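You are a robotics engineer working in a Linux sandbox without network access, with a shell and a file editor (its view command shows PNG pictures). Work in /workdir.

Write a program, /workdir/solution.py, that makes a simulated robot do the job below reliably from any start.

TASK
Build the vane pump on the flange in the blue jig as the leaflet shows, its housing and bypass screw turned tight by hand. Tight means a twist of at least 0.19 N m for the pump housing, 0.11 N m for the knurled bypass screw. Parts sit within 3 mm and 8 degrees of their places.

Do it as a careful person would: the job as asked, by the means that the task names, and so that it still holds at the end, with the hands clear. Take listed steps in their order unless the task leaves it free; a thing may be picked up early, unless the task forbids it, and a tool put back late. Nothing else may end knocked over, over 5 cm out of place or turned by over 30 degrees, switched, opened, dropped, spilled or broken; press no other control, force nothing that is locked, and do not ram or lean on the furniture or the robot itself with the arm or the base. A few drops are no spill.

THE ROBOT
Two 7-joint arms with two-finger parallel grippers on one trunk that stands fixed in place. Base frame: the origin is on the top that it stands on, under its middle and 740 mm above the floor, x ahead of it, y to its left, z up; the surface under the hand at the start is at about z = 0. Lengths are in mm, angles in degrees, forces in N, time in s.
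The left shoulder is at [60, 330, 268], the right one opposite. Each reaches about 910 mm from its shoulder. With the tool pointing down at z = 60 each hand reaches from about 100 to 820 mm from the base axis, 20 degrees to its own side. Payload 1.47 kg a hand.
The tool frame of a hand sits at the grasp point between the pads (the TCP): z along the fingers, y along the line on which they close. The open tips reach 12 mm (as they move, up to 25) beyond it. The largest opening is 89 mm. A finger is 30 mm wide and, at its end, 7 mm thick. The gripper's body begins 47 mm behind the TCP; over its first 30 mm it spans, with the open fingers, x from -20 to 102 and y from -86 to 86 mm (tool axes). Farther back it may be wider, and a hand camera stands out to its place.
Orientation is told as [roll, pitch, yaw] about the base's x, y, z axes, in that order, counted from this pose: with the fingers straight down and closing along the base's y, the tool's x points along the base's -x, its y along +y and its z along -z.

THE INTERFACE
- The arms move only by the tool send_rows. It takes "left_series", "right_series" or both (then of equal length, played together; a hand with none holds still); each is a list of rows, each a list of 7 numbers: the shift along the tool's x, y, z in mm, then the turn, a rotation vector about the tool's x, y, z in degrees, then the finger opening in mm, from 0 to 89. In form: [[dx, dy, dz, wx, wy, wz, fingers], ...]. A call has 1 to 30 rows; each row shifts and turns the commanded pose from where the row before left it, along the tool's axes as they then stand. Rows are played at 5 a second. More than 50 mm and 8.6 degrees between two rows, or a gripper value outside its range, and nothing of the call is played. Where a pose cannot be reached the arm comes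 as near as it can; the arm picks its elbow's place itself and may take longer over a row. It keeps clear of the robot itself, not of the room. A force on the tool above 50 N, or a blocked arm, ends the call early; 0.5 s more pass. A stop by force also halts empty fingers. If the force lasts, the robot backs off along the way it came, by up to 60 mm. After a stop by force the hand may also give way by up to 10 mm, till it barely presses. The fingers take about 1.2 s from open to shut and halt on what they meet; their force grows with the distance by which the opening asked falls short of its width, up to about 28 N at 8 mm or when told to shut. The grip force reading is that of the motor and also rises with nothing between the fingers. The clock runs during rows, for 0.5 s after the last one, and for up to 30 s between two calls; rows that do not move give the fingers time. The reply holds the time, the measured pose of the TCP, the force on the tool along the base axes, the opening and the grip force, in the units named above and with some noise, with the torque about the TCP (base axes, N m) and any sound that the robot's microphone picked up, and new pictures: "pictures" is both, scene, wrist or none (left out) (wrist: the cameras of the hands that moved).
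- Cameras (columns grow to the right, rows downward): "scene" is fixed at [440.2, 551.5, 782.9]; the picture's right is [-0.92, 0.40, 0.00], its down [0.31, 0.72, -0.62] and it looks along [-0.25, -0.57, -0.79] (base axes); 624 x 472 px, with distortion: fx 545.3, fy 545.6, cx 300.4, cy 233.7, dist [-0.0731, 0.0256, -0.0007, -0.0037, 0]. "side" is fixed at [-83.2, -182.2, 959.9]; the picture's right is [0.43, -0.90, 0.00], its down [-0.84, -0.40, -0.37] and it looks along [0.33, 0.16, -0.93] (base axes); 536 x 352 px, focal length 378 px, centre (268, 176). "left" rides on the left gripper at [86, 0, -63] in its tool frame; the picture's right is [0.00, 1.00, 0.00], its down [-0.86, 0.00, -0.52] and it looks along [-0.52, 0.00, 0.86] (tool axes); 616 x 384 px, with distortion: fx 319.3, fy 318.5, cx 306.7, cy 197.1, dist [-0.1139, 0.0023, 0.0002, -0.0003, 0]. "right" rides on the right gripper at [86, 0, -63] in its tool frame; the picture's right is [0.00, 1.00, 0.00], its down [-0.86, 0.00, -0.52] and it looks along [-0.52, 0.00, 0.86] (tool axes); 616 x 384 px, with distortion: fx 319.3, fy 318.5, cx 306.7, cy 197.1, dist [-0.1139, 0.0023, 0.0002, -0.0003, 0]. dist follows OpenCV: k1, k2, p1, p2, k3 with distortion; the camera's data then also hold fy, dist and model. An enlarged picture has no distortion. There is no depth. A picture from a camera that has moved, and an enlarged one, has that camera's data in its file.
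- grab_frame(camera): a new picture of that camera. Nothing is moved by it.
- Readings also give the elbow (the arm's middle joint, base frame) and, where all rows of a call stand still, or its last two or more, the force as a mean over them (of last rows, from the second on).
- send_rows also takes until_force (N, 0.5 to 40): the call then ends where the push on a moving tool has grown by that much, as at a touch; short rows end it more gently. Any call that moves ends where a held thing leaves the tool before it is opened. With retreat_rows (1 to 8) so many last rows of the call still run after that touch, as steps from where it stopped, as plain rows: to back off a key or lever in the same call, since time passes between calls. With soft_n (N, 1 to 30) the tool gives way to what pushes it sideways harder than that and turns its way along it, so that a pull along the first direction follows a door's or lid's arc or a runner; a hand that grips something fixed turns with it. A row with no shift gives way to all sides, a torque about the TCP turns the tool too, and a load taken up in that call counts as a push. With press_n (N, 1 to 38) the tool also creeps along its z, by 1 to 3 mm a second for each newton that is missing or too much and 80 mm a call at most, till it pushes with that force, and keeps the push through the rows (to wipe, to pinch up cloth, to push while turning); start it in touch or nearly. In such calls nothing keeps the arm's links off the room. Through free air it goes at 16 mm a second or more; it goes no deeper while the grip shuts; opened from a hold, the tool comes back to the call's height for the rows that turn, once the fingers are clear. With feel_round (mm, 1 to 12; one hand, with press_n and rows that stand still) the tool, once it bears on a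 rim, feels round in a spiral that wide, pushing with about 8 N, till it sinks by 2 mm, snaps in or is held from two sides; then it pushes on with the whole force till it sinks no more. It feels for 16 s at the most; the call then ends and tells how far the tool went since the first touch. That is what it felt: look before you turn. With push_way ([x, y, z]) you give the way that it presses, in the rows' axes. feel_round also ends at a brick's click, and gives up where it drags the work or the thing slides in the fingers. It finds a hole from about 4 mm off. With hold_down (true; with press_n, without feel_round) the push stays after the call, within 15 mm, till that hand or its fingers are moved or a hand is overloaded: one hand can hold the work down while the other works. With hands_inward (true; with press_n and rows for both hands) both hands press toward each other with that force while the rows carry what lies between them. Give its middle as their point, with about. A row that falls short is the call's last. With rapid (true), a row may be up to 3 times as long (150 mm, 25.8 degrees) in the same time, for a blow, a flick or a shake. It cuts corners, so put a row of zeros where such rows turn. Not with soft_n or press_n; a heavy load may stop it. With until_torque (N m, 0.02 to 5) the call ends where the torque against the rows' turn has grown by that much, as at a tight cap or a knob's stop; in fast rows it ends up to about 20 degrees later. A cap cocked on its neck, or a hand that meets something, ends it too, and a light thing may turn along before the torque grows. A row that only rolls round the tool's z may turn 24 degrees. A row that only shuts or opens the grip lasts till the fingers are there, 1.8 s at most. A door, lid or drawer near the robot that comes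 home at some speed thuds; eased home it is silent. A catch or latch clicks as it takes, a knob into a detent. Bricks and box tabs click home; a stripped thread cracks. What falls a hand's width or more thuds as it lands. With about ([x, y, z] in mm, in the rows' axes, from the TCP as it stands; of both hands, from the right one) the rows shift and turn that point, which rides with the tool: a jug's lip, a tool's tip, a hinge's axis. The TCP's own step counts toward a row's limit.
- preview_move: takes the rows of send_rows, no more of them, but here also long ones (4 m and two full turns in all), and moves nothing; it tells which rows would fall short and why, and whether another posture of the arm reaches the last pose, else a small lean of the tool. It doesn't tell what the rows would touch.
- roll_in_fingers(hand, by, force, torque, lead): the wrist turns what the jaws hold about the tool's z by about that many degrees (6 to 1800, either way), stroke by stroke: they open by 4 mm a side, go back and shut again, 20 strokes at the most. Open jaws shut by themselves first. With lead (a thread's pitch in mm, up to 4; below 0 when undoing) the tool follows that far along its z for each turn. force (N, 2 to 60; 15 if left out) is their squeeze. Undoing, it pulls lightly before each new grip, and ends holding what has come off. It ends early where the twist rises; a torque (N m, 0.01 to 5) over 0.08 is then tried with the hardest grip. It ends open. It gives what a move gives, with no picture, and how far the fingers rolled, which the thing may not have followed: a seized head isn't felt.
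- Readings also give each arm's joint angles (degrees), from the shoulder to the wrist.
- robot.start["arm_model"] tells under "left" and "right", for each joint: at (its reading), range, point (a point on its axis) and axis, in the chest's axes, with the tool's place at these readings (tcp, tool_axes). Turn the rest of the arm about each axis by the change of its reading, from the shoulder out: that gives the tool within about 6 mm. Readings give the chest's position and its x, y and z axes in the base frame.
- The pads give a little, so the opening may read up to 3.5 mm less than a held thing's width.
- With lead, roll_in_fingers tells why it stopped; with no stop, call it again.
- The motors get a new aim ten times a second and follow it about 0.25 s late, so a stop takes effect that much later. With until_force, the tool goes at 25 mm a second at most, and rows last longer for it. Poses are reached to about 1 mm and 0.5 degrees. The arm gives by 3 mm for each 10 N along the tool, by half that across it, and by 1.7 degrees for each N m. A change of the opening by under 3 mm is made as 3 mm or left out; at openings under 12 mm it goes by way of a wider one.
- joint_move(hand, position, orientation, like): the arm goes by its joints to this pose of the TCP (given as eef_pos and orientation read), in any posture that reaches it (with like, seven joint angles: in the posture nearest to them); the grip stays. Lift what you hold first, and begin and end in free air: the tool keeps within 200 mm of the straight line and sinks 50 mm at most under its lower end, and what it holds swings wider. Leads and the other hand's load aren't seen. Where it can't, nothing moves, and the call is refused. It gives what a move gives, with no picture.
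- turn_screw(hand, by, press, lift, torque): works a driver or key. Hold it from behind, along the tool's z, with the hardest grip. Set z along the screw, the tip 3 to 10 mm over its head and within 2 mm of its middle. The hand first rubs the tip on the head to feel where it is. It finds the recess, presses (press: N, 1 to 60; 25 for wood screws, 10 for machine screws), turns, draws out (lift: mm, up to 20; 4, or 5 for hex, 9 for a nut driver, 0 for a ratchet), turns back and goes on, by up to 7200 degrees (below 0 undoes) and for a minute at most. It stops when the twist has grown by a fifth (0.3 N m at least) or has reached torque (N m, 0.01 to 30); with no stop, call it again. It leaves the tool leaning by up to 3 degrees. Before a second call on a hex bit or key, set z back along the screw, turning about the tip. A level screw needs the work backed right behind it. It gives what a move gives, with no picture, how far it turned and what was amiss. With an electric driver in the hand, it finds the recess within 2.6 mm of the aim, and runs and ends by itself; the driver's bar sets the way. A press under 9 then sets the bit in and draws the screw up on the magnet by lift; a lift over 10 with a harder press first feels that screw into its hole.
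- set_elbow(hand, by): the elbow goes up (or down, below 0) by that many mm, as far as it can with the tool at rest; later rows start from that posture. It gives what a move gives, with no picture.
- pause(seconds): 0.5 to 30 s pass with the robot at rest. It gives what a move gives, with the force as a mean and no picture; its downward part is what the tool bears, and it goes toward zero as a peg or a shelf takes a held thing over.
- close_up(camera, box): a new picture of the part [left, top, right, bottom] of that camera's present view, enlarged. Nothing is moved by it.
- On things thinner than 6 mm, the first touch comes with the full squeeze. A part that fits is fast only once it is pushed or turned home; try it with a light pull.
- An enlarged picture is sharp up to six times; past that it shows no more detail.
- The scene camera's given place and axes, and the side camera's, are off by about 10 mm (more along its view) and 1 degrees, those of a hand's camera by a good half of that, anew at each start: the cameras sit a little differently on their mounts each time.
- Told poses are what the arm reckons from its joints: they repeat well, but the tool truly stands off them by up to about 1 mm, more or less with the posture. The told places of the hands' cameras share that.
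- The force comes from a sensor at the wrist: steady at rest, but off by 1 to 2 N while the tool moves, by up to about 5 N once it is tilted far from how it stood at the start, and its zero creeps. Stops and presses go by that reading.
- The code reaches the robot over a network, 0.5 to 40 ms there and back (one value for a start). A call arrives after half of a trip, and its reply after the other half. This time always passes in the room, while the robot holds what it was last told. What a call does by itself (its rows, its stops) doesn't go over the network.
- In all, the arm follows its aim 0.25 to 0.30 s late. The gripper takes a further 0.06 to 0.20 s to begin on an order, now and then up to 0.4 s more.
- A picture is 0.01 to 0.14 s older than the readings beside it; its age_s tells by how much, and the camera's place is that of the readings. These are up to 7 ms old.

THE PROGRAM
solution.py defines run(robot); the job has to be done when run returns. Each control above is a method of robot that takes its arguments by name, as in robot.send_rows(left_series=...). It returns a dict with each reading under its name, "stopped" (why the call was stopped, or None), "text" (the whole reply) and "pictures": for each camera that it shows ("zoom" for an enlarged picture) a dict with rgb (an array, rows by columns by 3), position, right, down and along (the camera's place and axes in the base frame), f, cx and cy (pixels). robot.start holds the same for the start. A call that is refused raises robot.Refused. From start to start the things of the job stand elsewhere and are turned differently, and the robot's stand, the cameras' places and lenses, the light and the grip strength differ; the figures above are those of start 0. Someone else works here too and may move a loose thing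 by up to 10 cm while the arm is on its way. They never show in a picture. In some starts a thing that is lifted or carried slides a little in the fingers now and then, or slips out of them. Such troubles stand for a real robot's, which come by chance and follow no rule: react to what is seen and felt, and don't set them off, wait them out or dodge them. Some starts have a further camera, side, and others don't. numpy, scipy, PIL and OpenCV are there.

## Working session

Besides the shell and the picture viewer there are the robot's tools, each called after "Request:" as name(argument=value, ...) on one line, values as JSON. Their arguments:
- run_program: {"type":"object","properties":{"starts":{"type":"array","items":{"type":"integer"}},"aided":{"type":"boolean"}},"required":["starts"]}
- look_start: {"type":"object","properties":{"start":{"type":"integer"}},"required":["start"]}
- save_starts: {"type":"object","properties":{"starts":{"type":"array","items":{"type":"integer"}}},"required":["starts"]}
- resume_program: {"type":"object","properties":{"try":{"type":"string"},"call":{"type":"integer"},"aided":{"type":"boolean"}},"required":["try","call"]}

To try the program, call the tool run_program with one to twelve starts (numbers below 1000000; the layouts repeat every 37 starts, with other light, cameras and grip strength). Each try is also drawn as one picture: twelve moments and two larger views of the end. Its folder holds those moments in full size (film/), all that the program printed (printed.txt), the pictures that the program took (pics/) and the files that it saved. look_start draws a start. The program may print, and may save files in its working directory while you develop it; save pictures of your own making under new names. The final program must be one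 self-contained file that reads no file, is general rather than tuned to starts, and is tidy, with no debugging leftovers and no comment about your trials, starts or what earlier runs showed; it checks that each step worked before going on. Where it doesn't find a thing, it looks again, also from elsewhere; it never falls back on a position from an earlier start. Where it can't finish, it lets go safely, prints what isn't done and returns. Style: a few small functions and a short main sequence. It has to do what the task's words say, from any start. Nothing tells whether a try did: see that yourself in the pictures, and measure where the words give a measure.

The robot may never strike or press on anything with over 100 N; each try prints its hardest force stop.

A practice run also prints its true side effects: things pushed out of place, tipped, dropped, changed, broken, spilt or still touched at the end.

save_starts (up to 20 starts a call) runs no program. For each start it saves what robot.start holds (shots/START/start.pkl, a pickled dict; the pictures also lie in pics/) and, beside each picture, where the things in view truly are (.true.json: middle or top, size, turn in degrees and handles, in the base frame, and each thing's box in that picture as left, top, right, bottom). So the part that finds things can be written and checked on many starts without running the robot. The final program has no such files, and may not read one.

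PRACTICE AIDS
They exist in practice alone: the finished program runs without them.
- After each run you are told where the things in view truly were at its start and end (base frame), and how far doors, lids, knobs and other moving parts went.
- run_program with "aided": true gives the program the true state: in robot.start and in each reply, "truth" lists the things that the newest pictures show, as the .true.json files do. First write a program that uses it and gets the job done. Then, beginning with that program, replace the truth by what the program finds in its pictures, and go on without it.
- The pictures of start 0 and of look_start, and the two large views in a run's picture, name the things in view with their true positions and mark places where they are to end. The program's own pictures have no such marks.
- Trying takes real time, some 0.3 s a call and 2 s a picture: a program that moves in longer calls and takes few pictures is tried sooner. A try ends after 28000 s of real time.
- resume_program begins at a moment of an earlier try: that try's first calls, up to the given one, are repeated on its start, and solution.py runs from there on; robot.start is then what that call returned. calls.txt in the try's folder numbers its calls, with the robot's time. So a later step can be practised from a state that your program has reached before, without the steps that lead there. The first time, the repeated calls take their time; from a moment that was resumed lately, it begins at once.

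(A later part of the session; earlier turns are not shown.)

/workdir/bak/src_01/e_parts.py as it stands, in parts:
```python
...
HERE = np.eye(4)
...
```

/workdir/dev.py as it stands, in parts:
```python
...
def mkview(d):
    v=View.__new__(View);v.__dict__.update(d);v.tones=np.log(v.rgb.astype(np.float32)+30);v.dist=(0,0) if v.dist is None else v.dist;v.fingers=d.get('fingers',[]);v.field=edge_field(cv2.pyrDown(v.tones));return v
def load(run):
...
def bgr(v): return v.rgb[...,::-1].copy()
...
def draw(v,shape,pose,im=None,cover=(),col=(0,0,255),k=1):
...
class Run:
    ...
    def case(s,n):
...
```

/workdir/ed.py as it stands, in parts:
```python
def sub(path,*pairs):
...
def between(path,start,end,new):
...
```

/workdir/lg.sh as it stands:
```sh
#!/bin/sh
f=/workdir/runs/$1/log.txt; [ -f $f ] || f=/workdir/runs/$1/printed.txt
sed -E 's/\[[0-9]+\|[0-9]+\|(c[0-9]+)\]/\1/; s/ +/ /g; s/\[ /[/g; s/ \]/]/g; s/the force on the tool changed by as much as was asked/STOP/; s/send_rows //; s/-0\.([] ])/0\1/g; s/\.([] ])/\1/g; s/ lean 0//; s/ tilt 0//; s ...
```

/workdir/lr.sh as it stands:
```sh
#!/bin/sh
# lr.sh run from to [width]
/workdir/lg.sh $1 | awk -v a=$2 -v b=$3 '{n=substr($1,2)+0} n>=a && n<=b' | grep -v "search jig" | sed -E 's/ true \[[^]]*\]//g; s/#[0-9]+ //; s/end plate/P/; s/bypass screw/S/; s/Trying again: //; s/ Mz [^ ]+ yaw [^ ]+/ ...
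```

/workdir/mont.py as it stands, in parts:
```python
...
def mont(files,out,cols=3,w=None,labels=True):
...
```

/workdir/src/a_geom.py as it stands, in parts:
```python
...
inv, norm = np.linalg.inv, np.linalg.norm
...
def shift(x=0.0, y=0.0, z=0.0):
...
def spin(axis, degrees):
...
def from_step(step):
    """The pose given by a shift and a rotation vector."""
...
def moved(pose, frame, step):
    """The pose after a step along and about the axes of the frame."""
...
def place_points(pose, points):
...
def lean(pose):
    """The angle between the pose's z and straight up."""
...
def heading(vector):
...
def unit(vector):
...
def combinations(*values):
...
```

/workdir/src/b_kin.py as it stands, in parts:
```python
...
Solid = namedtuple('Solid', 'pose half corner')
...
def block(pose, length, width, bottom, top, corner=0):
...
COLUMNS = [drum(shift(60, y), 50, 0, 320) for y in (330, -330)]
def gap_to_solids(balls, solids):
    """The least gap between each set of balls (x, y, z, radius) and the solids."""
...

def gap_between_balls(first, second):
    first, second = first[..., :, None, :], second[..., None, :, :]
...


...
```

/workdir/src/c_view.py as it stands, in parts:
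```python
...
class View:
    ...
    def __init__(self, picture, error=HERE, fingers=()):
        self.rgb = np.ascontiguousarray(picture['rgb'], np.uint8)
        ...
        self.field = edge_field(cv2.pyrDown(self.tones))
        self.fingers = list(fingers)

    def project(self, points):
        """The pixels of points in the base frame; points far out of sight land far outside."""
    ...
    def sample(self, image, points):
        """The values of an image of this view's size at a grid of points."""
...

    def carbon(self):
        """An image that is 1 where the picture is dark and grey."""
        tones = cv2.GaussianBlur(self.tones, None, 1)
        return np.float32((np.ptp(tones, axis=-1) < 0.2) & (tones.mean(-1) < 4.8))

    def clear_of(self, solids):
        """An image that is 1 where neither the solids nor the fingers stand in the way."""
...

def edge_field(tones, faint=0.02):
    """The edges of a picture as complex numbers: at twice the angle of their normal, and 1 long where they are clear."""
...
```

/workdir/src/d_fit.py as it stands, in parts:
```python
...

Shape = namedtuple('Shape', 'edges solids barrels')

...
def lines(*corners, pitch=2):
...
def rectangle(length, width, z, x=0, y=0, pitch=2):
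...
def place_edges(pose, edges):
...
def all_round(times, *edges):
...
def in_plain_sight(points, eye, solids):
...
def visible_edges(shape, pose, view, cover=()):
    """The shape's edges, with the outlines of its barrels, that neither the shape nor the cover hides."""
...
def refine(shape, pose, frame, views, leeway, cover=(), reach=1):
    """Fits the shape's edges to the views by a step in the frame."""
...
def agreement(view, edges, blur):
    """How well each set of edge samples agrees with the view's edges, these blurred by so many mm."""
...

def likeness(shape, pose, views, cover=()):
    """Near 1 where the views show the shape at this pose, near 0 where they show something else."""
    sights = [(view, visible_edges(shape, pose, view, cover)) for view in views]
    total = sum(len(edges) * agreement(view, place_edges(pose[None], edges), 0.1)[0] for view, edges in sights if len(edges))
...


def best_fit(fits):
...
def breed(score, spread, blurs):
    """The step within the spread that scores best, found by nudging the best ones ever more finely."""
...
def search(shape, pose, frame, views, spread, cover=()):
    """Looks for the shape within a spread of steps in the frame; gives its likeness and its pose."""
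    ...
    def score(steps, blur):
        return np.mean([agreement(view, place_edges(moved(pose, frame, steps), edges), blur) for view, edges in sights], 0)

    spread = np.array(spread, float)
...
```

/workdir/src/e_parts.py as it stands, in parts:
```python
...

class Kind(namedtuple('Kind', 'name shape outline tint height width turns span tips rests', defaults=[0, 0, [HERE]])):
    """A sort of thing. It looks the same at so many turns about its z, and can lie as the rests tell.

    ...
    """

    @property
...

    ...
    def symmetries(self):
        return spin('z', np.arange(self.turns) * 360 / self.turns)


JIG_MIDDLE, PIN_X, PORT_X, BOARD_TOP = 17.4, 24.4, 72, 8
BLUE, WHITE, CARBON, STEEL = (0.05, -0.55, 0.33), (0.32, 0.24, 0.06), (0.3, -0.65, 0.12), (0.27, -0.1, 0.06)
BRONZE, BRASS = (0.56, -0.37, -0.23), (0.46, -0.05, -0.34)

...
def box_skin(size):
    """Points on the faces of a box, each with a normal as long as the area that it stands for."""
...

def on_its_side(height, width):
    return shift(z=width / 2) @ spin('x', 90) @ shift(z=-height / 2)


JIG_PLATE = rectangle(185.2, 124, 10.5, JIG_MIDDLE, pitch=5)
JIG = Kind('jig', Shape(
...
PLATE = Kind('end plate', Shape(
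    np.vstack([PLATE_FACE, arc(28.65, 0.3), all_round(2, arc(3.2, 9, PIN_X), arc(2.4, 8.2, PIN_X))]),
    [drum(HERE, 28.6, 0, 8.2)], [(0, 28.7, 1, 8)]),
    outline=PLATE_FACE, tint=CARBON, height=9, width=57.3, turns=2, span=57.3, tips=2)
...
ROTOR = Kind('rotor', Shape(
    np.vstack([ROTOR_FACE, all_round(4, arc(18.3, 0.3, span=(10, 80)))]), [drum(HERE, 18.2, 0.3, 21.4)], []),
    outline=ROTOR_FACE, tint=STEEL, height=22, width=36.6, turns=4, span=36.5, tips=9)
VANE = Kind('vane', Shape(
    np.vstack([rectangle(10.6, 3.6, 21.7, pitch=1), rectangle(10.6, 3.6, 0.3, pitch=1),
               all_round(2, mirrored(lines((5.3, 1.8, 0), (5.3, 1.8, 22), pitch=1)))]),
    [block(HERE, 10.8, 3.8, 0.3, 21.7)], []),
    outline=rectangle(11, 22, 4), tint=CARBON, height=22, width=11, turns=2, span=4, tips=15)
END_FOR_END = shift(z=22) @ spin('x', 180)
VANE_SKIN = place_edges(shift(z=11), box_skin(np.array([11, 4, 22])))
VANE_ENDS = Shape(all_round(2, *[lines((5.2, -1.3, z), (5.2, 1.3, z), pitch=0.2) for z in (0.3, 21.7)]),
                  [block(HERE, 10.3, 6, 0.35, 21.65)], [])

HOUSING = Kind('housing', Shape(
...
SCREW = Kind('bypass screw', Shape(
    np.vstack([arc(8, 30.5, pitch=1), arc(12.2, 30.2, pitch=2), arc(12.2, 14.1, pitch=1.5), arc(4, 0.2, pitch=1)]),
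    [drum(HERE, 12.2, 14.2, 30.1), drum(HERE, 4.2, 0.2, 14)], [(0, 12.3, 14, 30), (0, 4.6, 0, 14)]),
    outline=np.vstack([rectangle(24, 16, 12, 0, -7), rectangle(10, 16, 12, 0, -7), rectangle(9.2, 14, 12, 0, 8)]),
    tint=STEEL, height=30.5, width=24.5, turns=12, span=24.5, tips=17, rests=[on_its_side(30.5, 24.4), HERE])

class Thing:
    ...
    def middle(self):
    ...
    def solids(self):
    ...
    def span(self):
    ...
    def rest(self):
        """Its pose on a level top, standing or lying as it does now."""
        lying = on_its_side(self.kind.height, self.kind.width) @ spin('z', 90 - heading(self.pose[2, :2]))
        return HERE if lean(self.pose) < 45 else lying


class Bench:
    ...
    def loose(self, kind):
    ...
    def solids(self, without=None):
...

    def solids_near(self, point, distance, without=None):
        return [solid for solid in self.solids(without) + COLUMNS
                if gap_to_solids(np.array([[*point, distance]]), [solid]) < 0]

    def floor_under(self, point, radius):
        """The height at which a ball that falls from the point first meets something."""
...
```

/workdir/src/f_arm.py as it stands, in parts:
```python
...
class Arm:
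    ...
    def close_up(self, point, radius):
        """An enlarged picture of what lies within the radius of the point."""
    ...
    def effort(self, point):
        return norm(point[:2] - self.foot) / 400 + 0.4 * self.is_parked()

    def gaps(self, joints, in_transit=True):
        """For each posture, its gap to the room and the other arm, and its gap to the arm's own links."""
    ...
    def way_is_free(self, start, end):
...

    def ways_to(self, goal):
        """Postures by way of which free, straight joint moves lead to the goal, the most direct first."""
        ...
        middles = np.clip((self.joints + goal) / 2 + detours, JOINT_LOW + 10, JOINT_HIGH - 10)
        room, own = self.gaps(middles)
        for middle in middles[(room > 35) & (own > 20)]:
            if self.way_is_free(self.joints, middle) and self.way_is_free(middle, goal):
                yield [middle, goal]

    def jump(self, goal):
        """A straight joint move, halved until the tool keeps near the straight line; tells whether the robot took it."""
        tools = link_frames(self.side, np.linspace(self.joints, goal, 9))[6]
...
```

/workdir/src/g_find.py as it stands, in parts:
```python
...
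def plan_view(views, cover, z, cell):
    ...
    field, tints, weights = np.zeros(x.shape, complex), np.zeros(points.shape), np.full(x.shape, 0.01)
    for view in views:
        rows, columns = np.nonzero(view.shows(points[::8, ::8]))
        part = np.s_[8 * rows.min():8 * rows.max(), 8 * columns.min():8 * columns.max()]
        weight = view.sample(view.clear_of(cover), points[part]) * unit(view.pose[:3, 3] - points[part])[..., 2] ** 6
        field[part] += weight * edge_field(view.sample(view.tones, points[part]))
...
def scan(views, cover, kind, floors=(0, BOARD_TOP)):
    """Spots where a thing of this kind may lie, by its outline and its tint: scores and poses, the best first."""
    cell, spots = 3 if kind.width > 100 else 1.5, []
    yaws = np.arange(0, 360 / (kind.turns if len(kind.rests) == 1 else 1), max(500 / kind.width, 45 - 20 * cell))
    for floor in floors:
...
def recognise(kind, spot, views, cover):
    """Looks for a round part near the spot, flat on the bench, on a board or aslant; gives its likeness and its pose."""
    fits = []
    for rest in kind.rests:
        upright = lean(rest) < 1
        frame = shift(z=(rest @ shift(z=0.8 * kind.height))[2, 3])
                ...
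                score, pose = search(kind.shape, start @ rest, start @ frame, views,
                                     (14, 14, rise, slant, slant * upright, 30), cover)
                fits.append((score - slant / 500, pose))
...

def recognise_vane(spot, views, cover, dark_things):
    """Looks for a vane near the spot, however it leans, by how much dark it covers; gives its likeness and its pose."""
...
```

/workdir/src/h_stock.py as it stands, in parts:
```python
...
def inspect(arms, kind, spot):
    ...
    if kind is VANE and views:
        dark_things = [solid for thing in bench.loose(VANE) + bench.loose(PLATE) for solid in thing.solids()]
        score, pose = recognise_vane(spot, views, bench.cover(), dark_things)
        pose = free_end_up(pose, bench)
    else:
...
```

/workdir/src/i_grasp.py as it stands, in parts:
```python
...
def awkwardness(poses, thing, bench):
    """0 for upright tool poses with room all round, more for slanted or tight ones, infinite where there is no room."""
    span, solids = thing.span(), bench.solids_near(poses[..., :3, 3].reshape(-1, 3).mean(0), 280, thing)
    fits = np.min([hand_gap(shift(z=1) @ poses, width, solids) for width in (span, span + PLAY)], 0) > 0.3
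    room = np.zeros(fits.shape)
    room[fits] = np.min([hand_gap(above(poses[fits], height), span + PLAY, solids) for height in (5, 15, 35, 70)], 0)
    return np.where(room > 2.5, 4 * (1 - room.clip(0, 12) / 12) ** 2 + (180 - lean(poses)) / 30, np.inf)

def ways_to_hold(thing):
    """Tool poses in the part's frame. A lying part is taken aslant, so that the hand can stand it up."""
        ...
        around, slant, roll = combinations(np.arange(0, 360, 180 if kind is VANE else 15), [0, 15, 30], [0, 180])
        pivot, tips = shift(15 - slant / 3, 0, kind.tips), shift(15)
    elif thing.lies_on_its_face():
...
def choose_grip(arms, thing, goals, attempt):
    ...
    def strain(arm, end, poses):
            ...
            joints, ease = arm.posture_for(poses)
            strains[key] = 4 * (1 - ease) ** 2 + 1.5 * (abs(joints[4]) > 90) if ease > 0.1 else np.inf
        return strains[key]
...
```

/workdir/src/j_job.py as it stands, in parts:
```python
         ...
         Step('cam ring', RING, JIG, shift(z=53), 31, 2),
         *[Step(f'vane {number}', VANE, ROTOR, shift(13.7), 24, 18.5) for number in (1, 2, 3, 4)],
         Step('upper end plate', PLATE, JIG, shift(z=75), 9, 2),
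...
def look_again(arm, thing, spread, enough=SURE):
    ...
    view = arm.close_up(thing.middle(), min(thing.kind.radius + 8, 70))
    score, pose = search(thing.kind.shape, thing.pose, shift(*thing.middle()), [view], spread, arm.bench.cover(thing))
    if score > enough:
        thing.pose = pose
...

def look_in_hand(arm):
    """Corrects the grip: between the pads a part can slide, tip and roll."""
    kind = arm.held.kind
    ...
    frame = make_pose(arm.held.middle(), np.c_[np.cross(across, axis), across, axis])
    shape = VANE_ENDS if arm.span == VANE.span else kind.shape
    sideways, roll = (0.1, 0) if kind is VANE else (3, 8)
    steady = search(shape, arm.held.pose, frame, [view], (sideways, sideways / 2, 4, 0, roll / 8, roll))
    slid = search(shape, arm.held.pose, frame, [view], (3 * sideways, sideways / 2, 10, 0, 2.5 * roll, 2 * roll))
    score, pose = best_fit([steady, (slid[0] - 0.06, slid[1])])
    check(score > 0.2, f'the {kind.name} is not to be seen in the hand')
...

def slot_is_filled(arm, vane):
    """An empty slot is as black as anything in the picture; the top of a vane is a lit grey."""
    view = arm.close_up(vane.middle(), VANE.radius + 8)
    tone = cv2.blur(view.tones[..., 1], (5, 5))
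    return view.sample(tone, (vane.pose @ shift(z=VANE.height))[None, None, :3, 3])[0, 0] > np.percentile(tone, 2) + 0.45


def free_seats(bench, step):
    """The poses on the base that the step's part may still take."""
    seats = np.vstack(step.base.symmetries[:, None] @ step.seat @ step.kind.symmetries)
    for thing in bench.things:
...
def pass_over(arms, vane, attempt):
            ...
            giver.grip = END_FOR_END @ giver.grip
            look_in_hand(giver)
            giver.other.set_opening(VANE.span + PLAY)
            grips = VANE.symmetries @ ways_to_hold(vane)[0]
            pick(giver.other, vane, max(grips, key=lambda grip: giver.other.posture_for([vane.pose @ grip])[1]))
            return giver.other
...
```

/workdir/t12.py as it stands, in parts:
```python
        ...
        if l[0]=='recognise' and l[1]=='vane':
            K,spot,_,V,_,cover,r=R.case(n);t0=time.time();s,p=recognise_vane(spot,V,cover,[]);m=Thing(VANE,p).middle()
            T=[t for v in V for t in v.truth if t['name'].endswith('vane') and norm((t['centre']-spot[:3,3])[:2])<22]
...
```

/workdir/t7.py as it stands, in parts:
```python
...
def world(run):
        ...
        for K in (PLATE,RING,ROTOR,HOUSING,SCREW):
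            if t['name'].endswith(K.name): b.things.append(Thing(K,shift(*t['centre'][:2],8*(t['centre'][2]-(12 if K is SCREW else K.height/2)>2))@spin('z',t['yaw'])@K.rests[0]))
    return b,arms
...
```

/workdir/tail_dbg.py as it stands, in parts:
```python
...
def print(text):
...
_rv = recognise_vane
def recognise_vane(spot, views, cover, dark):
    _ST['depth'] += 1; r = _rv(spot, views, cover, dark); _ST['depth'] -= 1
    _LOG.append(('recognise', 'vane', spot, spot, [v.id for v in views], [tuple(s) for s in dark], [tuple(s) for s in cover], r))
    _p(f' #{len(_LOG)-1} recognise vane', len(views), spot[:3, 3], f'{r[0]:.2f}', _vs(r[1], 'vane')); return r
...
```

```bash
cd /workdir && cat > t17.py <<'E'
from dev import *
C=pickle.load(open('/tmp/hover.pkl','rb'))
def vw(d):
    d=dict(d);d['rgb']=cv2.imdecode(d.pop('png'),1);d['fingers']=[Solid(*f) for f in d['fingers']];return mkview(d)
def search2(shape, pose, frame, views, spread, cover,w):
    view=views[0];edges=visible_edges(shape, pose, view, cover)
    if len(edges)<=10: return 0,pose,0
    edges=edges[::len(edges)//120+1]
    skin=VANE_SKIN[in_plain_sight(place_points(pose,VANE_SKIN[:,:3]),view.pose[:3,3],cover+view.fingers),:3];dark=view.carbon()
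    def score(steps, blur):
        P=moved(pose, frame, steps)
        return agreement(view, place_edges(P, edges), blur)+w*view.sample(dark,place_points(P,skin)).mean(1)
    spread = np.array(spread, float)
    step = breed(score, spread, np.geomspace(np.clip(spread[:3].max() / 4, 0.8, 2.5), 0.4, 6))
    pose = refine(shape, moved(pose, frame, step), frame @ from_step(step), views, spread / 3 + 0.01, cover)
    return likeness(shape, pose, views, cover), pose,view.sample(dark,place_points(pose[None],skin)).mean()
E=[];ims=[]
for name,pose,frame,raw,cover,r,T in C:
    V=[vw(d) for d in raw];cover=[Solid(*c) for c in cover]
    s,p,dk=search2(VANE.shape,pose,frame,V,(6,6,0,0,0,8),cover,1)
    if T is None: print(name,'none',round(r[0],2),round(s,2),round(dk,2));continue
    e0=(Thing(VANE,r[1]).middle()-T)@pose[:3,:3];e1=(Thing(VANE,p).middle()-T)@pose[:3,:3];e2=(Thing(VANE,pose).middle()-T)@pose[:3,:3]
    away=np.sign((T-V[0].pose[:3,3])@pose[:3,0])
    E.append([e0[0]*away,e0[1],e1[0]*away,e1[1],e2[0],e2[1],s,dk])
    if abs(e1).max()>2.5 or s<.35 or dk<.8:
        print(name,f'{r[0]:.2f} {s:.2f} {dk:.2f}',e0,e1,int(lean(pose)));ims.append(draw(V[0],VANE.shape,p,cover=cover)[:,115:-115])
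E=np.array(E);print(np.median(E,0),E.std(0));mont(ims[:10],'pics/m36.png',5,220)
E
python t17.py
```

```text
024_start7/#55 0.55 0.44 0.73 [-0.49  0.13 -0.  ] [-1.29  0.24 -0.  ] 0
024_start7/#78 none 0.59 0.59 0.0
024_start7/#83 none 0.57 0.57 0.0
024_start7/#86 none 0.51 0.51 0.0
027_start0/#54 0.48 0.45 0.77 [-0.68 -0.75 -0.  ] [-0.68 -0.69 -0.  ] 0
027_start10#40 0.57 0.47 0.71 [-0.11 -1.07 -0.  ] [ 1.62 -1.12 -0.  ] 0
027_start10#44 0.57 0.52 0.64 [ 1.08  0.29 -0.29] [ 0.08  0.24 -0.29] 0
027_start10#49 0.59 0.48 0.68 [-0.16 -0.9   0.  ] [ 2.09 -1.06  0.  ] 0
027_start10#57 0.65 0.59 0.77 [-0.39  0.23  0.13] [-2.21  0.25 -0.64] 23
027_start10#62 0.59 0.54 0.62 [-0.04 -0.51  0.  ] [ 0.8  -0.48  0.  ] 0
027_start10#66 0.55 0.52 0.59 [ 1.25 -0.67  0.15] [ 1.25 -0.56  0.15] 52
027_start10#83 0.63 0.50 0.49 [-0.53 -0.05  1.05] [-0.97 -0.13  0.51] 50
027_start12#37 0.49 0.49 0.72 [-0.94  1.83 -0.  ] [-0.94  1.83 -0.  ] 0
027_start4/#71 0.56 0.52 0.70 [-0.51 -0.68 -0.46] [-0.5  -0.82 -0.45] 5
027_start4/#81 0.51 0.51 0.80 [1.16 2.33 4.49] [1.17 2.33 4.49] 40
027_start4/#88 0.64 0.64 0.68 [-0.06 -0.27 -0.47] [-0.06 -0.27 -0.47] 91
027_start4/#92 0.64 0.64 0.69 [ 0.32  0.47 -0.29] [ 0.32  0.47 -0.3 ] 90
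027_start7/#42 0.53 0.53 0.78 [-0.91  0.11  0.  ] [-0.95  0.12  0.  ] 0
[-0.41 -0.01 -0.72 -0.09 -0.53  0.11  0.5   0.89] [1.73 1.09 0.78 0.88 0.95 0.95 0.04 0.09]
```

View /workdir/pics/m36.png

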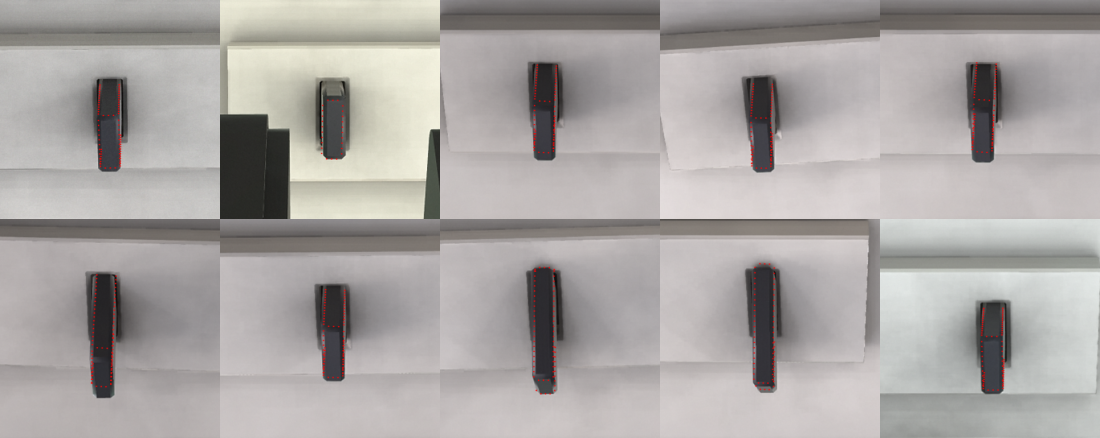

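```bash
cd /workdir && cat > t18.py <<'E'
from dev import *
for run in sorted(glob.glob('runs/02[4-7]*/save.pkl')):
    R=Run(run.split('/')[1]);top=[];jig=[];mat=[];k=0
    for n,l in enumerate(R.log):
        if l[0]=='search' and l[1]=='vane' and tuple(l[5])==(6,6,0,0,0,8) and len(top)<4:
            K,pose,frame,V,spread,cover,r=R.case(n);v=V[0];top.append(v.sample(cv2.blur(v.tones,(5,5)),place_points(r[1][None],[[0,0,22]]))[0,0])
        if l[0]=='calibrate':
            K,pose,frame,V,spread,cover,r=R.case(n)
            for v in V[:2]:
                t=cv2.blur(v.tones,(5,5));jig.append(np.median(v.sample(t,place_points(r[1][None],rectangle(170,110,10,17)[:,:3]))[0],0));mat.append(np.median(v.sample(t,place_points(r[1][None],rectangle(195,135,0,17)[:,:3]))[0],0))
    f=lambda a:(lambda m:np.array([m.mean(),m[1]-m[0],m[2]-m[1]]))(np.median(a,0))
    if top: print(run[5:16],f(top),f(jig),f(mat))
E
python t18.py
```

```text
024_start3/ [ 4.48 -0.01 -0.  ] [4.66 0.27 0.3 ] [ 4.84  0.27 -0.04]
024_start5/ [4.47 0.03 0.01] [4.61 0.3  0.33] [4.7  0.28 0.1 ]
024_start7/ [4.55 0.02 0.06] [4.76 0.31 0.38] [4.93 0.3  0.02]
024_start9/ [ 4.48 -0.01  0.01] [4.73 0.27 0.33] [ 4.89  0.29 -0.06]
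025_start0/ [4.66 0.01 0.  ] [4.82 0.3  0.31] [4.87 0.25 0.12]
025_start1/ [4.46 0.03 0.02] [4.7  0.31 0.36] [4.84 0.3  0.06]
025_start8/ [ 4.39 -0.01 -0.03] [4.6  0.27 0.29] [4.73 0.24 0.06]
027_start0/ [4.64 0.01 0.01] [4.81 0.29 0.32] [4.88 0.25 0.11]
027_start1/ [4.37 0.03 0.03] [4.7  0.31 0.36] [4.84 0.3  0.05]
027_start10 [ 4.54 -0.01  0.08] [4.67 0.28 0.37] [4.83 0.24 0.01]
027_start11 [4.54 0.06 0.1 ] [4.74 0.33 0.41] [4.91 0.33 0.03]
027_start12 [4.55 0.04 0.06] [4.76 0.3  0.37] [4.93 0.29 0.  ]
027_start3/ [ 4.48 -0.01 -0.01] [4.68 0.28 0.31] [ 4.84  0.26 -0.01]
027_start4/ [4.62 0.03 0.05] [4.79 0.35 0.37] [4.95 0.3  0.05]
027_start7/ [4.53 0.01 0.06] [4.76 0.32 0.38] [4.93 0.3  0.01]
```

```bash
cd /workdir && cat > t18.py <<'E'
from dev import *
C=pickle.load(open('/tmp/hover.pkl','rb'));ims=[]
for name,pose,frame,raw,cover,r,T in C:
    if name in('027_start10#49','027_start10#83','027_start0/#54','027_start4/#88'):
        d=dict(raw[0]);d['rgb']=cv2.imdecode(d.pop('png'),1);v=mkview(d);t=cv2.GaussianBlur(v.tones,None,1)
        im=np.dstack([np.ptp(t,axis=-1)<.2,abs(t[...,1]-t[...,0])<.15,t.mean(-1)<4.8]).astype(np.uint8)*255
        ims+=[bgr(v)[:,200:-200],im[:,200:-200]]
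mont(ims,'pics/m37.png',8,120)
E
python t18.py
```

```text
(no output)
```

View /workdir/pics/m37.png

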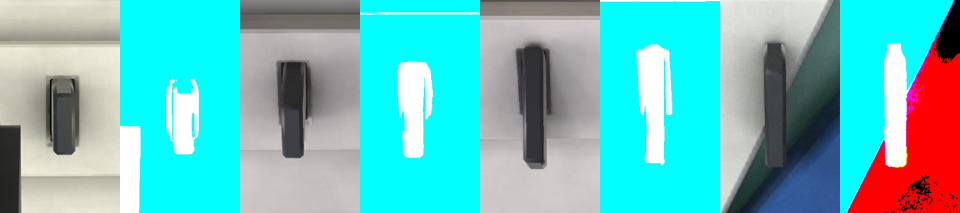

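```bash
cd /workdir && cat > t18.py <<'E'
from dev import *
rows=[]
for run in sorted(glob.glob('runs/02[5-7]*/save.pkl')):
    R=Run(run.split('/')[1]);used={i for l in R.log for i in l[4]}
    for n,l in enumerate(R.log):
        if l[0]=='search' and l[1]=='rotor' and tuple(l[5])==(4,4,0,0,0,8) and l[4][0]+1 not in used and l[4][0]+1<len(R.raw):
            v=R.view(l[4][0]+1);seats=l[7][1]@ROTOR.symmetries@shift(13.7)
            seat=min(seats,key=lambda s:norm(v.project(Thing(VANE,s).middle())-v.size/2))
            tone=cv2.blur(v.tones[...,0],(5,5));P=place_points(seat[None],[[0,0,22],[-3,4.5,22],[-3,-4.5,22],[2,4.5,22],[2,-4.5,22],[10,0,22]])
            t=v.sample(tone,P)[0];im=bgr(v)
            for p in v.project(P[0]): cv2.circle(im,tuple(p.astype(int)),3,(0,0,255),-1)
            rows.append((t[0]-np.percentile(tone,2),(t[1:]-t[0]).min(),run[5:16]+f'#{n}',im[:,115:-115]))
print(len(rows),sorted(round(float(r[0]),2) for r in rows));ok=sorted([r for r in rows if r[0]>.45],key=lambda r:r[1]);print([round(float(r[1]),2) for r in ok],[r[2] for r in ok[:6]])
mont([r[3] for r in ok[:6]],'pics/m38.png',6,190)
E
python t18.py
```

```text
36 [0.68, 0.68, 0.83, 0.85, 0.88, 0.88, 0.92, 0.93, 0.93, 0.94, 0.94, 0.95, 0.95, 0.95, 0.96, 0.96, 0.96, 0.98, 0.99, 0.99, 0.99, 1.0, 1.0, 1.01, 1.03, 1.03, 1.04, 1.05, 1.05, 1.06, 1.07, 1.08, 1.1, 1.13, 1.13, 1.14]
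[-0.07, 0.16, 0.45, 0.47, 0.47, 0.47, 0.5, 0.5, 0.51, 0.52, 0.53, 0.53, 0.54, 0.54, 0.55, 0.58, 0.58, 0.58, 0.59, 0.59, 0.6, 0.6, 0.6, 0.62, 0.62, 0.62, 0.63, 0.63, 0.63, 0.63, 0.64, 0.66, 0.67, 0.67, 0.67, 0.68] ['027_start1/#41', '027_start4/#96', '027_start1/#78', '027_start10#87', '027_start10#70', '027_start10#48']
```

View /workdir/pics/m38.png

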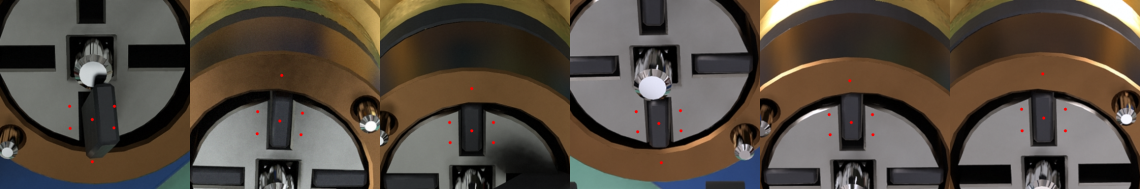

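```bash
cd /workdir && cat > t18.py <<'E'
from dev import *
from collections import defaultdict
Z=defaultdict(list)
for run in sorted(glob.glob('runs/02[5-7]*/save.pkl')):
    R=Run(run.split('/')[1])
    for n,l in enumerate(R.log):
        if l[0]=='search' and tuple(l[5])==(1,1,15,0,0,20): Z[l[1]].append(f'{(l[7][1]-l[2])[2,3]:.1f}'+('' if l[7][0]>.4 else f'({l[7][0]:.2f})'))
for k,v in Z.items(): print(k,*v)
E
python t18.py; ./lr.sh 027_start1 330 900 150 | tail -32
```

```text
end plate 0.4 0.1 0.5 0.6 0.2 0.4 0.6 -0.2 0.4 1.8 0.4 0.5 0.4 0.3 1.9 0.7 1.0 0.2 -7.5(0.25) -14.7(0.14) 0.8 0.3 0.2
rotor 0.6 0.1 0.7 0.8 0.5 0.0 0.7 -0.1 0.4 1.7 0.7 0.8
cam ring 0.2 0.6 -16.0(0.24) -10.9(0.29) -14.5(0.16) -6.9(0.29) -14.7(0.18) -8.1(0.27) 0.1 0.3 0.3 0.1 0.1 0.5 0.3 0.5 0.8
housing 0.7 0.7 0.4 0.3 0.6 0.8 0.2 0.3
bypass screw -1.9 0.5 -7.3(0.22) 0.6 0.8 0.3 -0.3 0.8
c503 UF12 [299 -119 102] F [-2 3 8] w 57 None 
c505 >>> the upper P does not go in
c516 recognise P 2 [416 142 0] 0.81 [416 145 4] err [-1 0 -0] yaw -0
c516 GRIP P left slant 0 yaw -135
c518 search P 0.74 [-0 -0 0 0 0 0] [416 145 4] err [-1 0 -0]
c525 search P 0.71 [1 -0 -0 0 -0 -0] [297 -117 133] err [-1 1 0]
c529 UF12 [300 -120 103] F [-2 3 7] w 56 None 
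c530 'feel_round': 3 [299 -120 101] F [0 0 0] w 56 sank
c531 UF12 [299 -120 101] F [0 1 3] w 56 None 
c536 search P 0.46 [-1 0 1 0 0 0] [298 -118 81] err [-1 1 -0] yaw 1 tilt 5
c536 GRIP housing right slant 0 yaw 7
c540 search housing 0.69 [-0 -0 0 0 0 -0] [423 -313 40] lean 12 err [1 -0 -0] yaw -1 tilt 12
c547 search housing 0.73 [-2 -0 0 0 -0 -7] [301 -120 164] err [1 -0 0] yaw -8
c551 UF12 [298 -120 88] F [-0 0 -4] w 66 None 
c556 search housing 0.68 [-0 0 0 0 0 8] [301 -120 72] err [1 -0 0]
c558 search housing 0.68 [-0 -0 0 0 0 0] [300 -120 72] err [0 -0 0]
c571 'until_torque': 0.28 [299 -120 81] F [-1 0 0] w 66 the torque grew by the amount asked 
c575 'until_torque': 0.28 [300 -120 81] F [-0 0 0] w 66 the torque grew by the amount asked 
c578 search housing 0.70 [-0 0 -0 0 0 14] [300 -120 71] err [0 -0 0] yaw -1
c578 >>> the housing is not all the way down
c580 search housing 0.65 [0 0 0 0 0 0] [300 -120 71] err [0 -0 0]
c585 'until_torque': 0.28 [299 -120 81] F [-1 0 0] w 66 the torque grew by the amount asked 
c589 'until_torque': 0.28 [300 -120 82] F [-0 0 0] w 66 the torque grew by the amount asked 
c592 search housing 0.64 [-0 0 -0 0 0 -24] [300 -120 71] err [0 -0 0]
c592 >>> the housing is not all the way down
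c594 search housing 0.71 [0 0 0 0 0 -0] [300 -120 71] err [0 -0 0] yaw -1
c599 'until_torque': 0.28 [300 -120 81] F [-1 0 0] w 66 the torque grew by the amount asked 
c603 'until_torque': 0.28 [300 -120 81] F [-1 0 0] w 66 the torque grew by the amount asked 
c606 search housing 0.72 [0 0 0 0 0 -5] [300 -120 71] err [0 0 0]
c606 >>> the housing is not all the way down
c606 >>> Stopped, as the housing could not be tightened Not done: housing, S.
c608 END
```

```bash
cd /workdir && python - <<'E'
from ed import *
sub('c_view.py',('''    def carbon(self):
        """An image that is 1 where the picture is dark and grey."""
        tones = cv2.GaussianBlur(self.tones, None, 1)
        return np.float32((np.ptp(tones, axis=-1) < 0.2) & (tones.mean(-1) < 4.8))

''',''),
("        self.fingers = list(fingers)\n","        self.dark = dark_and_grey(self.tones)\n        self.fingers = list(fingers)\n"),
("def edge_field(",'''def dark_and_grey(tones):
    smooth = cv2.GaussianBlur(tones, None, 1)
    return cv2.blur(np.float32((np.ptp(smooth, axis=-1) < 0.2) & (smooth.mean(-1) < 4.8)), (3, 3))


def edge_field('''))
sub('b_kin.py',("def gap_between_balls(",'''def solids_near(solids, point, distance):
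    return [solid for solid in solids if gap_to_solids(np.array([[*point, distance]]), [solid]) < 0]


def gap_between_balls('''))
sub('d_fit.py',("Shape = namedtuple('Shape', 'edges solids barrels')","# Barrels are round walls, whose outline depends on the view. A skin samples the faces of a small, dark thing.\nShape = namedtuple('Shape', 'edges solids barrels skin', defaults=[()])"),
('''def likeness(shape, pose, views, cover=()):
    """Near 1 where the views show the shape at this pose, near 0 where they show something else."""
''','''def dark_areas(shape, poses, views, cover):
    """For each pose, the area of the shape's skin outside the cover that the views show dark, and all of that area."""
    skins, point = place_edges(poses, shape.skin), poses[0, :3, 3]
    bare = gap_to_solids(np.dstack([skins[..., :3], 0 * skins[..., 0]])[:, :, None], solids_near(cover, point, 40)) > 0
    areas = np.array([bare * abs(skins[..., 3:] @ unit(view.pose[:3, 3] - point)) for view in views])
    return (areas * [view.sample(view.dark, skins[..., :3]) for view in views]).sum((0, 2)), areas.sum((0, 2)) + 1


def dark_share(shape, poses, views, cover):
    return np.divide(*dark_areas(shape, poses, views, cover)) if len(shape.skin) else 1


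def likeness(shape, pose, views, cover=()):
    """Near 1 where the views show the shape at this pose, near 0 where they show something else."""
    if dark_share(shape, pose[None], views, cover) < 0.7:
        return 0
'''),
('''        return np.mean([agreement(view, place_edges(moved(pose, frame, steps), edges), blur) for view, edges in sights], 0)
''','''        poses = moved(pose, frame, steps)
        return (np.mean([agreement(view, place_edges(poses, edges), blur) for view, edges in sights], 0)
                + dark_share(shape, poses, views, cover))
'''))
sub('e_parts.py',
("    [block(HERE, 10.8, 3.8, 0.3, 21.7)], []),\n    outline=rectangle(11, 22, 4), tint=CARBON, height=22, width=11, turns=2, span=4, tips=15)",
 "    [block(HERE, 10.8, 3.8, 0.3, 21.7)], [], place_edges(shift(z=11), box_skin(np.array([11, 4, 22])))),\n    outline=rectangle(11, 22, 4), tint=CARBON, height=22, width=11, turns=2, span=4, tips=12)"),
('''VANE_SKIN = place_edges(shift(z=11), box_skin(np.array([11, 4, 22])))
VANE_ENDS = Shape(all_round(2, *[lines((5.2, -1.3, z), (5.2, 1.3, z), pitch=0.2) for z in (0.3, 21.7)]),
                  [block(HERE, 10.3, 6, 0.35, 21.65)], [])
''',''),
("turns span tips rests', defaults=[0, 0, [HERE]])","turns span tips', defaults=[0, 0])"),
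("It looks the same at so many turns about its z, and can lie as the rests tell.","It looks the same at so many turns about its z."),
('''        return spin('z', np.arange(self.turns) * 360 / self.turns)
''','''        return spin('z', np.arange(self.turns) * 360 / self.turns)

    @property
    def lying(self):
        return shift(z=self.width / 2) @ spin('x', 90) @ shift(z=-self.height / 2)
'''),
('''def on_its_side(height, width):
    return shift(z=width / 2) @ spin('x', 90) @ shift(z=-height / 2)


''',''),
(", tips=17, rests=[on_its_side(30.5, 24.4), HERE])",", tips=17)"),
('''        """Its pose on a level top, standing or lying as it does now."""
        lying = on_its_side(self.kind.height, self.kind.width) @ spin('z', 90 - heading(self.pose[2, :2]))
        return HERE if lean(self.pose) < 45 else lying
''','''        """The pose to give it on a level top: upright, unless it is a slim part that lies."""
        lying = self.kind.lying @ spin('z', 90 - heading(self.pose[2, :2]))
        return lying if lean(self.pose) > 45 and self.kind.width < 30 else HERE
'''),
('''    def solids_near(self, point, distance, without=None):
        return [solid for solid in self.solids(without) + COLUMNS
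                if gap_to_solids(np.array([[*point, distance]]), [solid]) < 0]

''',''))
between('f_arm.py',"        room, own = self.gaps(middles)\n","    def jump(",'''        room, own = self.gaps(middles)
        trees = [[self.joints]], [[goal]]
        for middle in middles[(room > 35) & (own > 20)]:
            if all([self.extend(tree, middle) for tree in trees]):
                yield trees[0][-1][1:] + trees[1][-1][-2::-1]

''')
sub('f_arm.py',("    def ways_to(",'''    def extend(self, ways, posture):
        """Adds a way to the posture, from where the ways begin or from the nearest of their ends, if one is free."""
        for way in ways[:1] + sorted(ways[1:], key=lambda way: norm(way[-1] - posture))[:1]:
            if self.way_is_free(way[-1], posture):
                ways.append(way + [posture])
                return True
        return False

    def ways_to('''),
("return norm(point[:2] - self.foot) / 400 + 0.4","return (norm(point[:2] - self.foot) / 400) ** 2 + 0.4"))
sub('g_find.py',("360 / (kind.turns if len(kind.rests) == 1 else 1)","360 / (1 if kind is SCREW else kind.turns)"),
("    fits = []\n    for rest in kind.rests:\n","    fits, reach = [], max(14, kind.width / 2.5)\n    for rest in (HERE, kind.lying):\n"),
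("(14, 14, rise,","(reach, reach, rise,"))
between('g_find.py',"def recognise_vane(",None,'''def recognise_vane(spot, views, cover):
    """Looks for a vane near the spot, however it leans, by how much dark it covers; gives its likeness and its pose."""
    def pose_at(steps, roll):
        x, y, z, tilt, _, yaw = steps.T
        return spot @ shift(x, y, z + 3) @ spin('z', yaw) @ spin('x', tilt) @ spin('z', roll) @ shift(z=-VANE.height / 2)

    def fit(roll):
        def score(steps, _):
            dark, whole = dark_areas(VANE.shape, pose_at(steps, roll), views, cover)
            return 2 * dark - whole

        rough = pose_at(breed(score, np.array([25, 25, 16, 150, 0, 180]), np.geomspace(5, 0.6, 12)), roll)
        return search(VANE.shape, rough, rough @ shift(z=VANE.height / 2), views, (1.5, 1.5, 2, 6, 6, 6), cover)

    return best_fit([fit(0), fit(90)])
''')
sub('h_stock.py',('''        dark_things = [solid for thing in bench.loose(VANE) + bench.loose(PLATE) for solid in thing.solids()]
        score, pose = recognise_vane(spot, views, bench.cover(), dark_things)
''','''        for view in views:
            view.dark *= view.clear_of([solid for thing in bench.loose(VANE) + bench.loose(PLATE) for solid in thing.solids()])
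        score, pose = recognise_vane(spot, views, bench.cover())
'''))
sub('i_grasp.py',("    span, solids = thing.span(), bench.solids_near(poses[..., :3, 3].reshape(-1, 3).mean(0), 280, thing)\n",
"    span, solids = thing.span(), solids_near(bench.solids(thing) + COLUMNS, poses[..., :3, 3].reshape(-1, 3).mean(0), 280)\n"),
("(180 - lean(poses)) / 30, np.inf)","(180 - lean(poses)) / min(span + 4, 30), np.inf)"),
("shift(15 - slant / 3, 0, kind.tips), shift(15)","shift(np.interp(slant, [0, 30], [min(kind.width / 2 + 2, 15), 5]), 0, kind.tips), shift(15)"),
("1.5 * (abs(joints[4]) > 90)","(abs(joints[4]) > 90)"))
sub('j_job.py',("shift(13.7), 24, 18.5)","shift(13.7), 24, 14.5)"),
("    score, pose = search(thing.kind.shape, thing.pose, shift(*thing.middle()), [view], spread, arm.bench.cover(thing))\n",
 "    frame = thing.pose if thing.hands else shift(*thing.middle())\n    score, pose = search(thing.kind.shape, thing.pose, frame, [view], spread, arm.bench.cover(thing))\n"),
('''    shape = VANE_ENDS if arm.span == VANE.span else kind.shape
    sideways, roll = (0.1, 0) if kind is VANE else (3, 8)
    steady = search(shape, arm.held.pose, frame, [view], (sideways, sideways / 2, 4, 0, roll / 8, roll))
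    slid = search(shape, arm.held.pose, frame, [view], (3 * sideways, sideways / 2, 10, 0, 2.5 * roll, 2 * roll))
''','''    steady = search(kind.shape, arm.held.pose, frame, [view], (3, 1.5, 4, 0, 1, 8))
    slid = search(kind.shape, arm.held.pose, frame, [view], (9, 1.5, 10, 0, 20, 16))
'''),
("between the pads a part can","between the pads a round part can"),
("        look_in_hand(arm)\n        look_at_base","        if step.kind is not VANE:\n            look_in_hand(arm)\n        look_at_base"),
("            look_in_hand(giver)\n","            vane.pose = giver.pose @ inv(giver.grip)\n"),
("            grips = VANE.symmetries @ ways_to_hold(vane)[0]\n","            grips = ways_to_hold(vane)[lean(ways_to_hold(vane)) > 179]\n"))
between('j_job.py',"def slot_is_filled(","def free_seats(",'''def slot_is_filled(arm, vane):
    """The top of a seated vane is lighter than the black of an empty slot, and darker than the rotor on both sides."""
    view = arm.close_up(vane.middle(), VANE.radius + 8)
    tone = cv2.blur(view.tones[..., 1], (5, 5))
    points = [(0, 0, VANE.height), *zip(*combinations([-3, 1.5], [-4.5, 4.5], VANE.height))]
    top, *sides = view.sample(tone, place_points(vane.pose[None], points))[0]
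    return np.percentile(tone, 2) + 0.45 < top < min(sides) - 0.25


''')
E
sed -i 's/^def _kind(shape): return .vane. if shape is VANE_ENDS else next/def _kind(shape): return next/; s/def recognise_vane(spot, views, cover, dark)/def recognise_vane(spot, views, cover)/; s/_rv(spot, views, cover, dark)/_rv(spot, views, cover)/; s/\[tuple(s) for s in dark\]/None/; s/(.tones., .field., .rgb., .fingers.)/("tones", "field", "rgb", "fingers", "dark")/' tail_dbg.py
sed -i 's/v.field=edge_field(cv2.pyrDown(v.tones));return v/v.field=edge_field(cv2.pyrDown(v.tones));v.dark=dark_and_grey(v.tones);return v/' dev.py
sed -i 's/K.rests\[0\]/(K.lying if K is SCREW else HERE)/' t7.py; sed -i 's/V,cover,\[\])/V,cover)/; s/02\[45\]/02[457]/' t12.py
cat > t17.py <<'E'
from dev import *
C=pickle.load(open('/tmp/hover.pkl','rb'))
def vw(d):
    d=dict(d);d['rgb']=cv2.imdecode(d.pop('png'),1);d['fingers']=[Solid(*f) for f in d['fingers']];return mkview(d)
E=[];t0=time.time()
for name,pose,frame,raw,cover,r,T in C:
    V=[vw(d) for d in raw];cover=[Solid(*c) for c in cover]
    s,p=search(VANE.shape,pose,frame,V,(6,6,0,0,0,8),cover);dk=dark_share(VANE.shape,p[None],V,cover)[0]
    if T is None: print(name,'none',round(r[0],2),round(s,2),round(dk,2));continue
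    e0=(Thing(VANE,r[1]).middle()-T)@pose[:3,:3];e1=(Thing(VANE,p).middle()-T)@pose[:3,:3]
    away=np.sign((T-V[0].pose[:3,3])@pose[:3,0])
    E.append([e0[0]*away,e0[1],e1[0]*away,e1[1],s,dk])
    if abs(e1[:2]).max()>2.2 or s<.35 or dk<.85: print(name,f'{r[0]:.2f} {s:.2f} {dk:.2f}',e0,e1,int(lean(pose)))
E=np.array(E);print(np.median(E,0),E.std(0),time.time()-t0)
E
python t17.py; python t12.py
```

```text
024_start7/#78 none 0.59 0 0.0
024_start7/#83 none 0.57 0 0.0
024_start7/#86 none 0.51 0 0.0
027_start4/#81 0.51 0.51 0.95 [1.16 2.33 4.49] [1.2  2.33 4.49] 40
[-0.41 -0.01 -0.26 -0.06  0.53  0.96] [1.73 1.09 0.82 0.86 0.05 0.02] 19.75968360900879
024_start3/ 0.9s #66:0.69 e1.5 l86/90 #68:0.64 e1.6 l86/90 #70:0.67 e1.3 l86/90 #72:0.68 e2.0 l86/90 #74:0.67 e1.3 l86/90 #76:0.66 e1.5 l86/90 #78:0.66 e1.2 l86/90 #80:0.68 e1.5 l86/90
024_start7/ 0.8s - - - - - - - -
025_start0/ 1.3s #46:0.55 e1.8 l6/0 #48:0.51 e2.3 l6/0 #50:0.55 e1.6 l3/0 #52:0.58 e1.4 l3/0 #54:0.54 e1.9 l4/0
025_start1/ 1.3s #43:0.68 e1.1 l1/0 #45:0.66 e1.6 l2/0 #47:0.66 e1.4 l1/0 #49:0.68 e1.0 l24/24 #51:0.68 e1.1 l24/24 #53:0.61 e1.8 l44/45 - - F#57:0.12 F#58:0.66 - - #62:0.64 e1.3 l1/0 #64:0.62 e1.1 l1/0
025_start8/ 0.7s #36:0.59 e0.4 l26/25 - - F#40:0.02 - F#42:0.25 - - - - - - - F#52:0.06 - - F#56:0.05 - - - - - -
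027_start1/ 1.3s #45:0.62 e0.7 l2/0 #49:0.60 e1.7 l2/0 #53:0.65 e1.4 l1/0 #57:0.62 e0.9 l2/0 #66:0.57 e1.2 l1/0 #73:0.55 e1.6 l53/52
027_start10 1.1s #43:0.63 e0.9 l1/0 #52:0.60 e1.1 l0/0 #56:0.71 e0.7 l23/24 #65:0.59 e1.4 l52/50 #74:0.57 e0.3 l2/0 #78:0.51 e1.3 l47/48 #82:0.53 e0.9 l51/50
027_start12 1.4s #48:0.59 e1.0 l6/0 #52:0.66 e1.3 l16/15 #61:0.55 e1.0 l6/0
027_start4/ 1.2s #70:0.60 e1.0 l6/11 #77:0.67 e0.5 l88/90 - - - #86:0.57 e1.3 l86/90 #87:0.53 e1.3 l86/90 #91:0.59 e0.4 l88/90
```

```bash
cd /workdir && cat > t18.py <<'E'
from dev import *
R=Run('027_start4');ims=[]
for n,l in enumerate(R.log):
    if n>100 and l[0]=='recognise' and l[1]=='end plate' and len(ims)<4 and norm(l[2][:2,3]-[494,-70])<45:
        K,spot,_,V,_,cover,r=R.case(n);t0=time.time();s,p=recognise(K,spot,V,cover);print(n,spot[:3,3],f'{r[0]:.2f} {s:.2f}',Thing(K,p).middle(),int(lean(p)),f'{time.time()-t0:.0f}s')
        ims+=[draw(v,K.shape,p,cover=cover)[:,115:-115] for v in V]
    if n>100 and l[0]=='scan' and n<150:
        K,spot,_,V,a,cover,r=R.case(n)
        for fl in ((0,8),(0,8,20)):
            S=scan(V,cover,K,fl);print(n,len(V),' '.join(f'{m:.2f}@{p[0,3]:.0f},{p[1,3]:.0f}' for m,p in S[:7]))
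mont(ims,'pics/m39.png',4,260)
E
python t18.py
```

```text
106 8 0.59@222,-371 0.49@250,-120 0.48@350,46 0.47@351,-120 0.45@250,44 0.44@332,-353 0.43@423,-666
106 8 0.59@222,-371 0.49@250,-120 0.48@350,46 0.47@351,-120 0.45@250,44 0.44@332,-353 0.43@423,-666
115 8 0.57@222,-365 0.50@252,-119 0.47@351,49 0.45@346,-118 0.44@248,48 0.43@411,-724 0.42@330,-358
115 8 0.57@222,-365 0.50@252,-119 0.47@351,49 0.45@346,-118 0.44@248,48 0.43@393,-702 0.42@330,-358
124 8 0.57@714,-522 0.52@350,48 0.52@348,-120 0.50@250,-124 0.50@222,-370 0.47@450,-686 0.47@246,48
124 8 0.57@714,-522 0.52@350,48 0.52@348,-120 0.50@250,-124 0.50@222,-370 0.47@447,-678 0.47@246,48
132 [480. -56.   0.] 0.11 0.62 [494.19 -70.66  29.27] 89 17s
133 8 0.54@218,-366 0.50@352,48 0.47@348,-122 0.46@482,-56 0.45@250,-124 0.43@362,-264 0.42@141,-287
133 8 0.56@220,-366 0.50@352,48 0.47@348,-122 0.46@482,-56 0.45@250,-124 0.44@142,-286 0.43@362,-264
137 [481.5 -56.    0. ] 0.12 0.60 [494.27 -70.65  28.98] 89 17s
142 8 0.57@220,-365 0.53@702,-592 0.49@351,48 0.48@250,-120 0.47@350,-120 0.46@532,-746 0.44@324,-365
142 8 0.58@219,-370 0.53@702,-592 0.49@351,48 0.48@522,-728 0.48@250,-120 0.47@350,-120 0.45@420,-674
```

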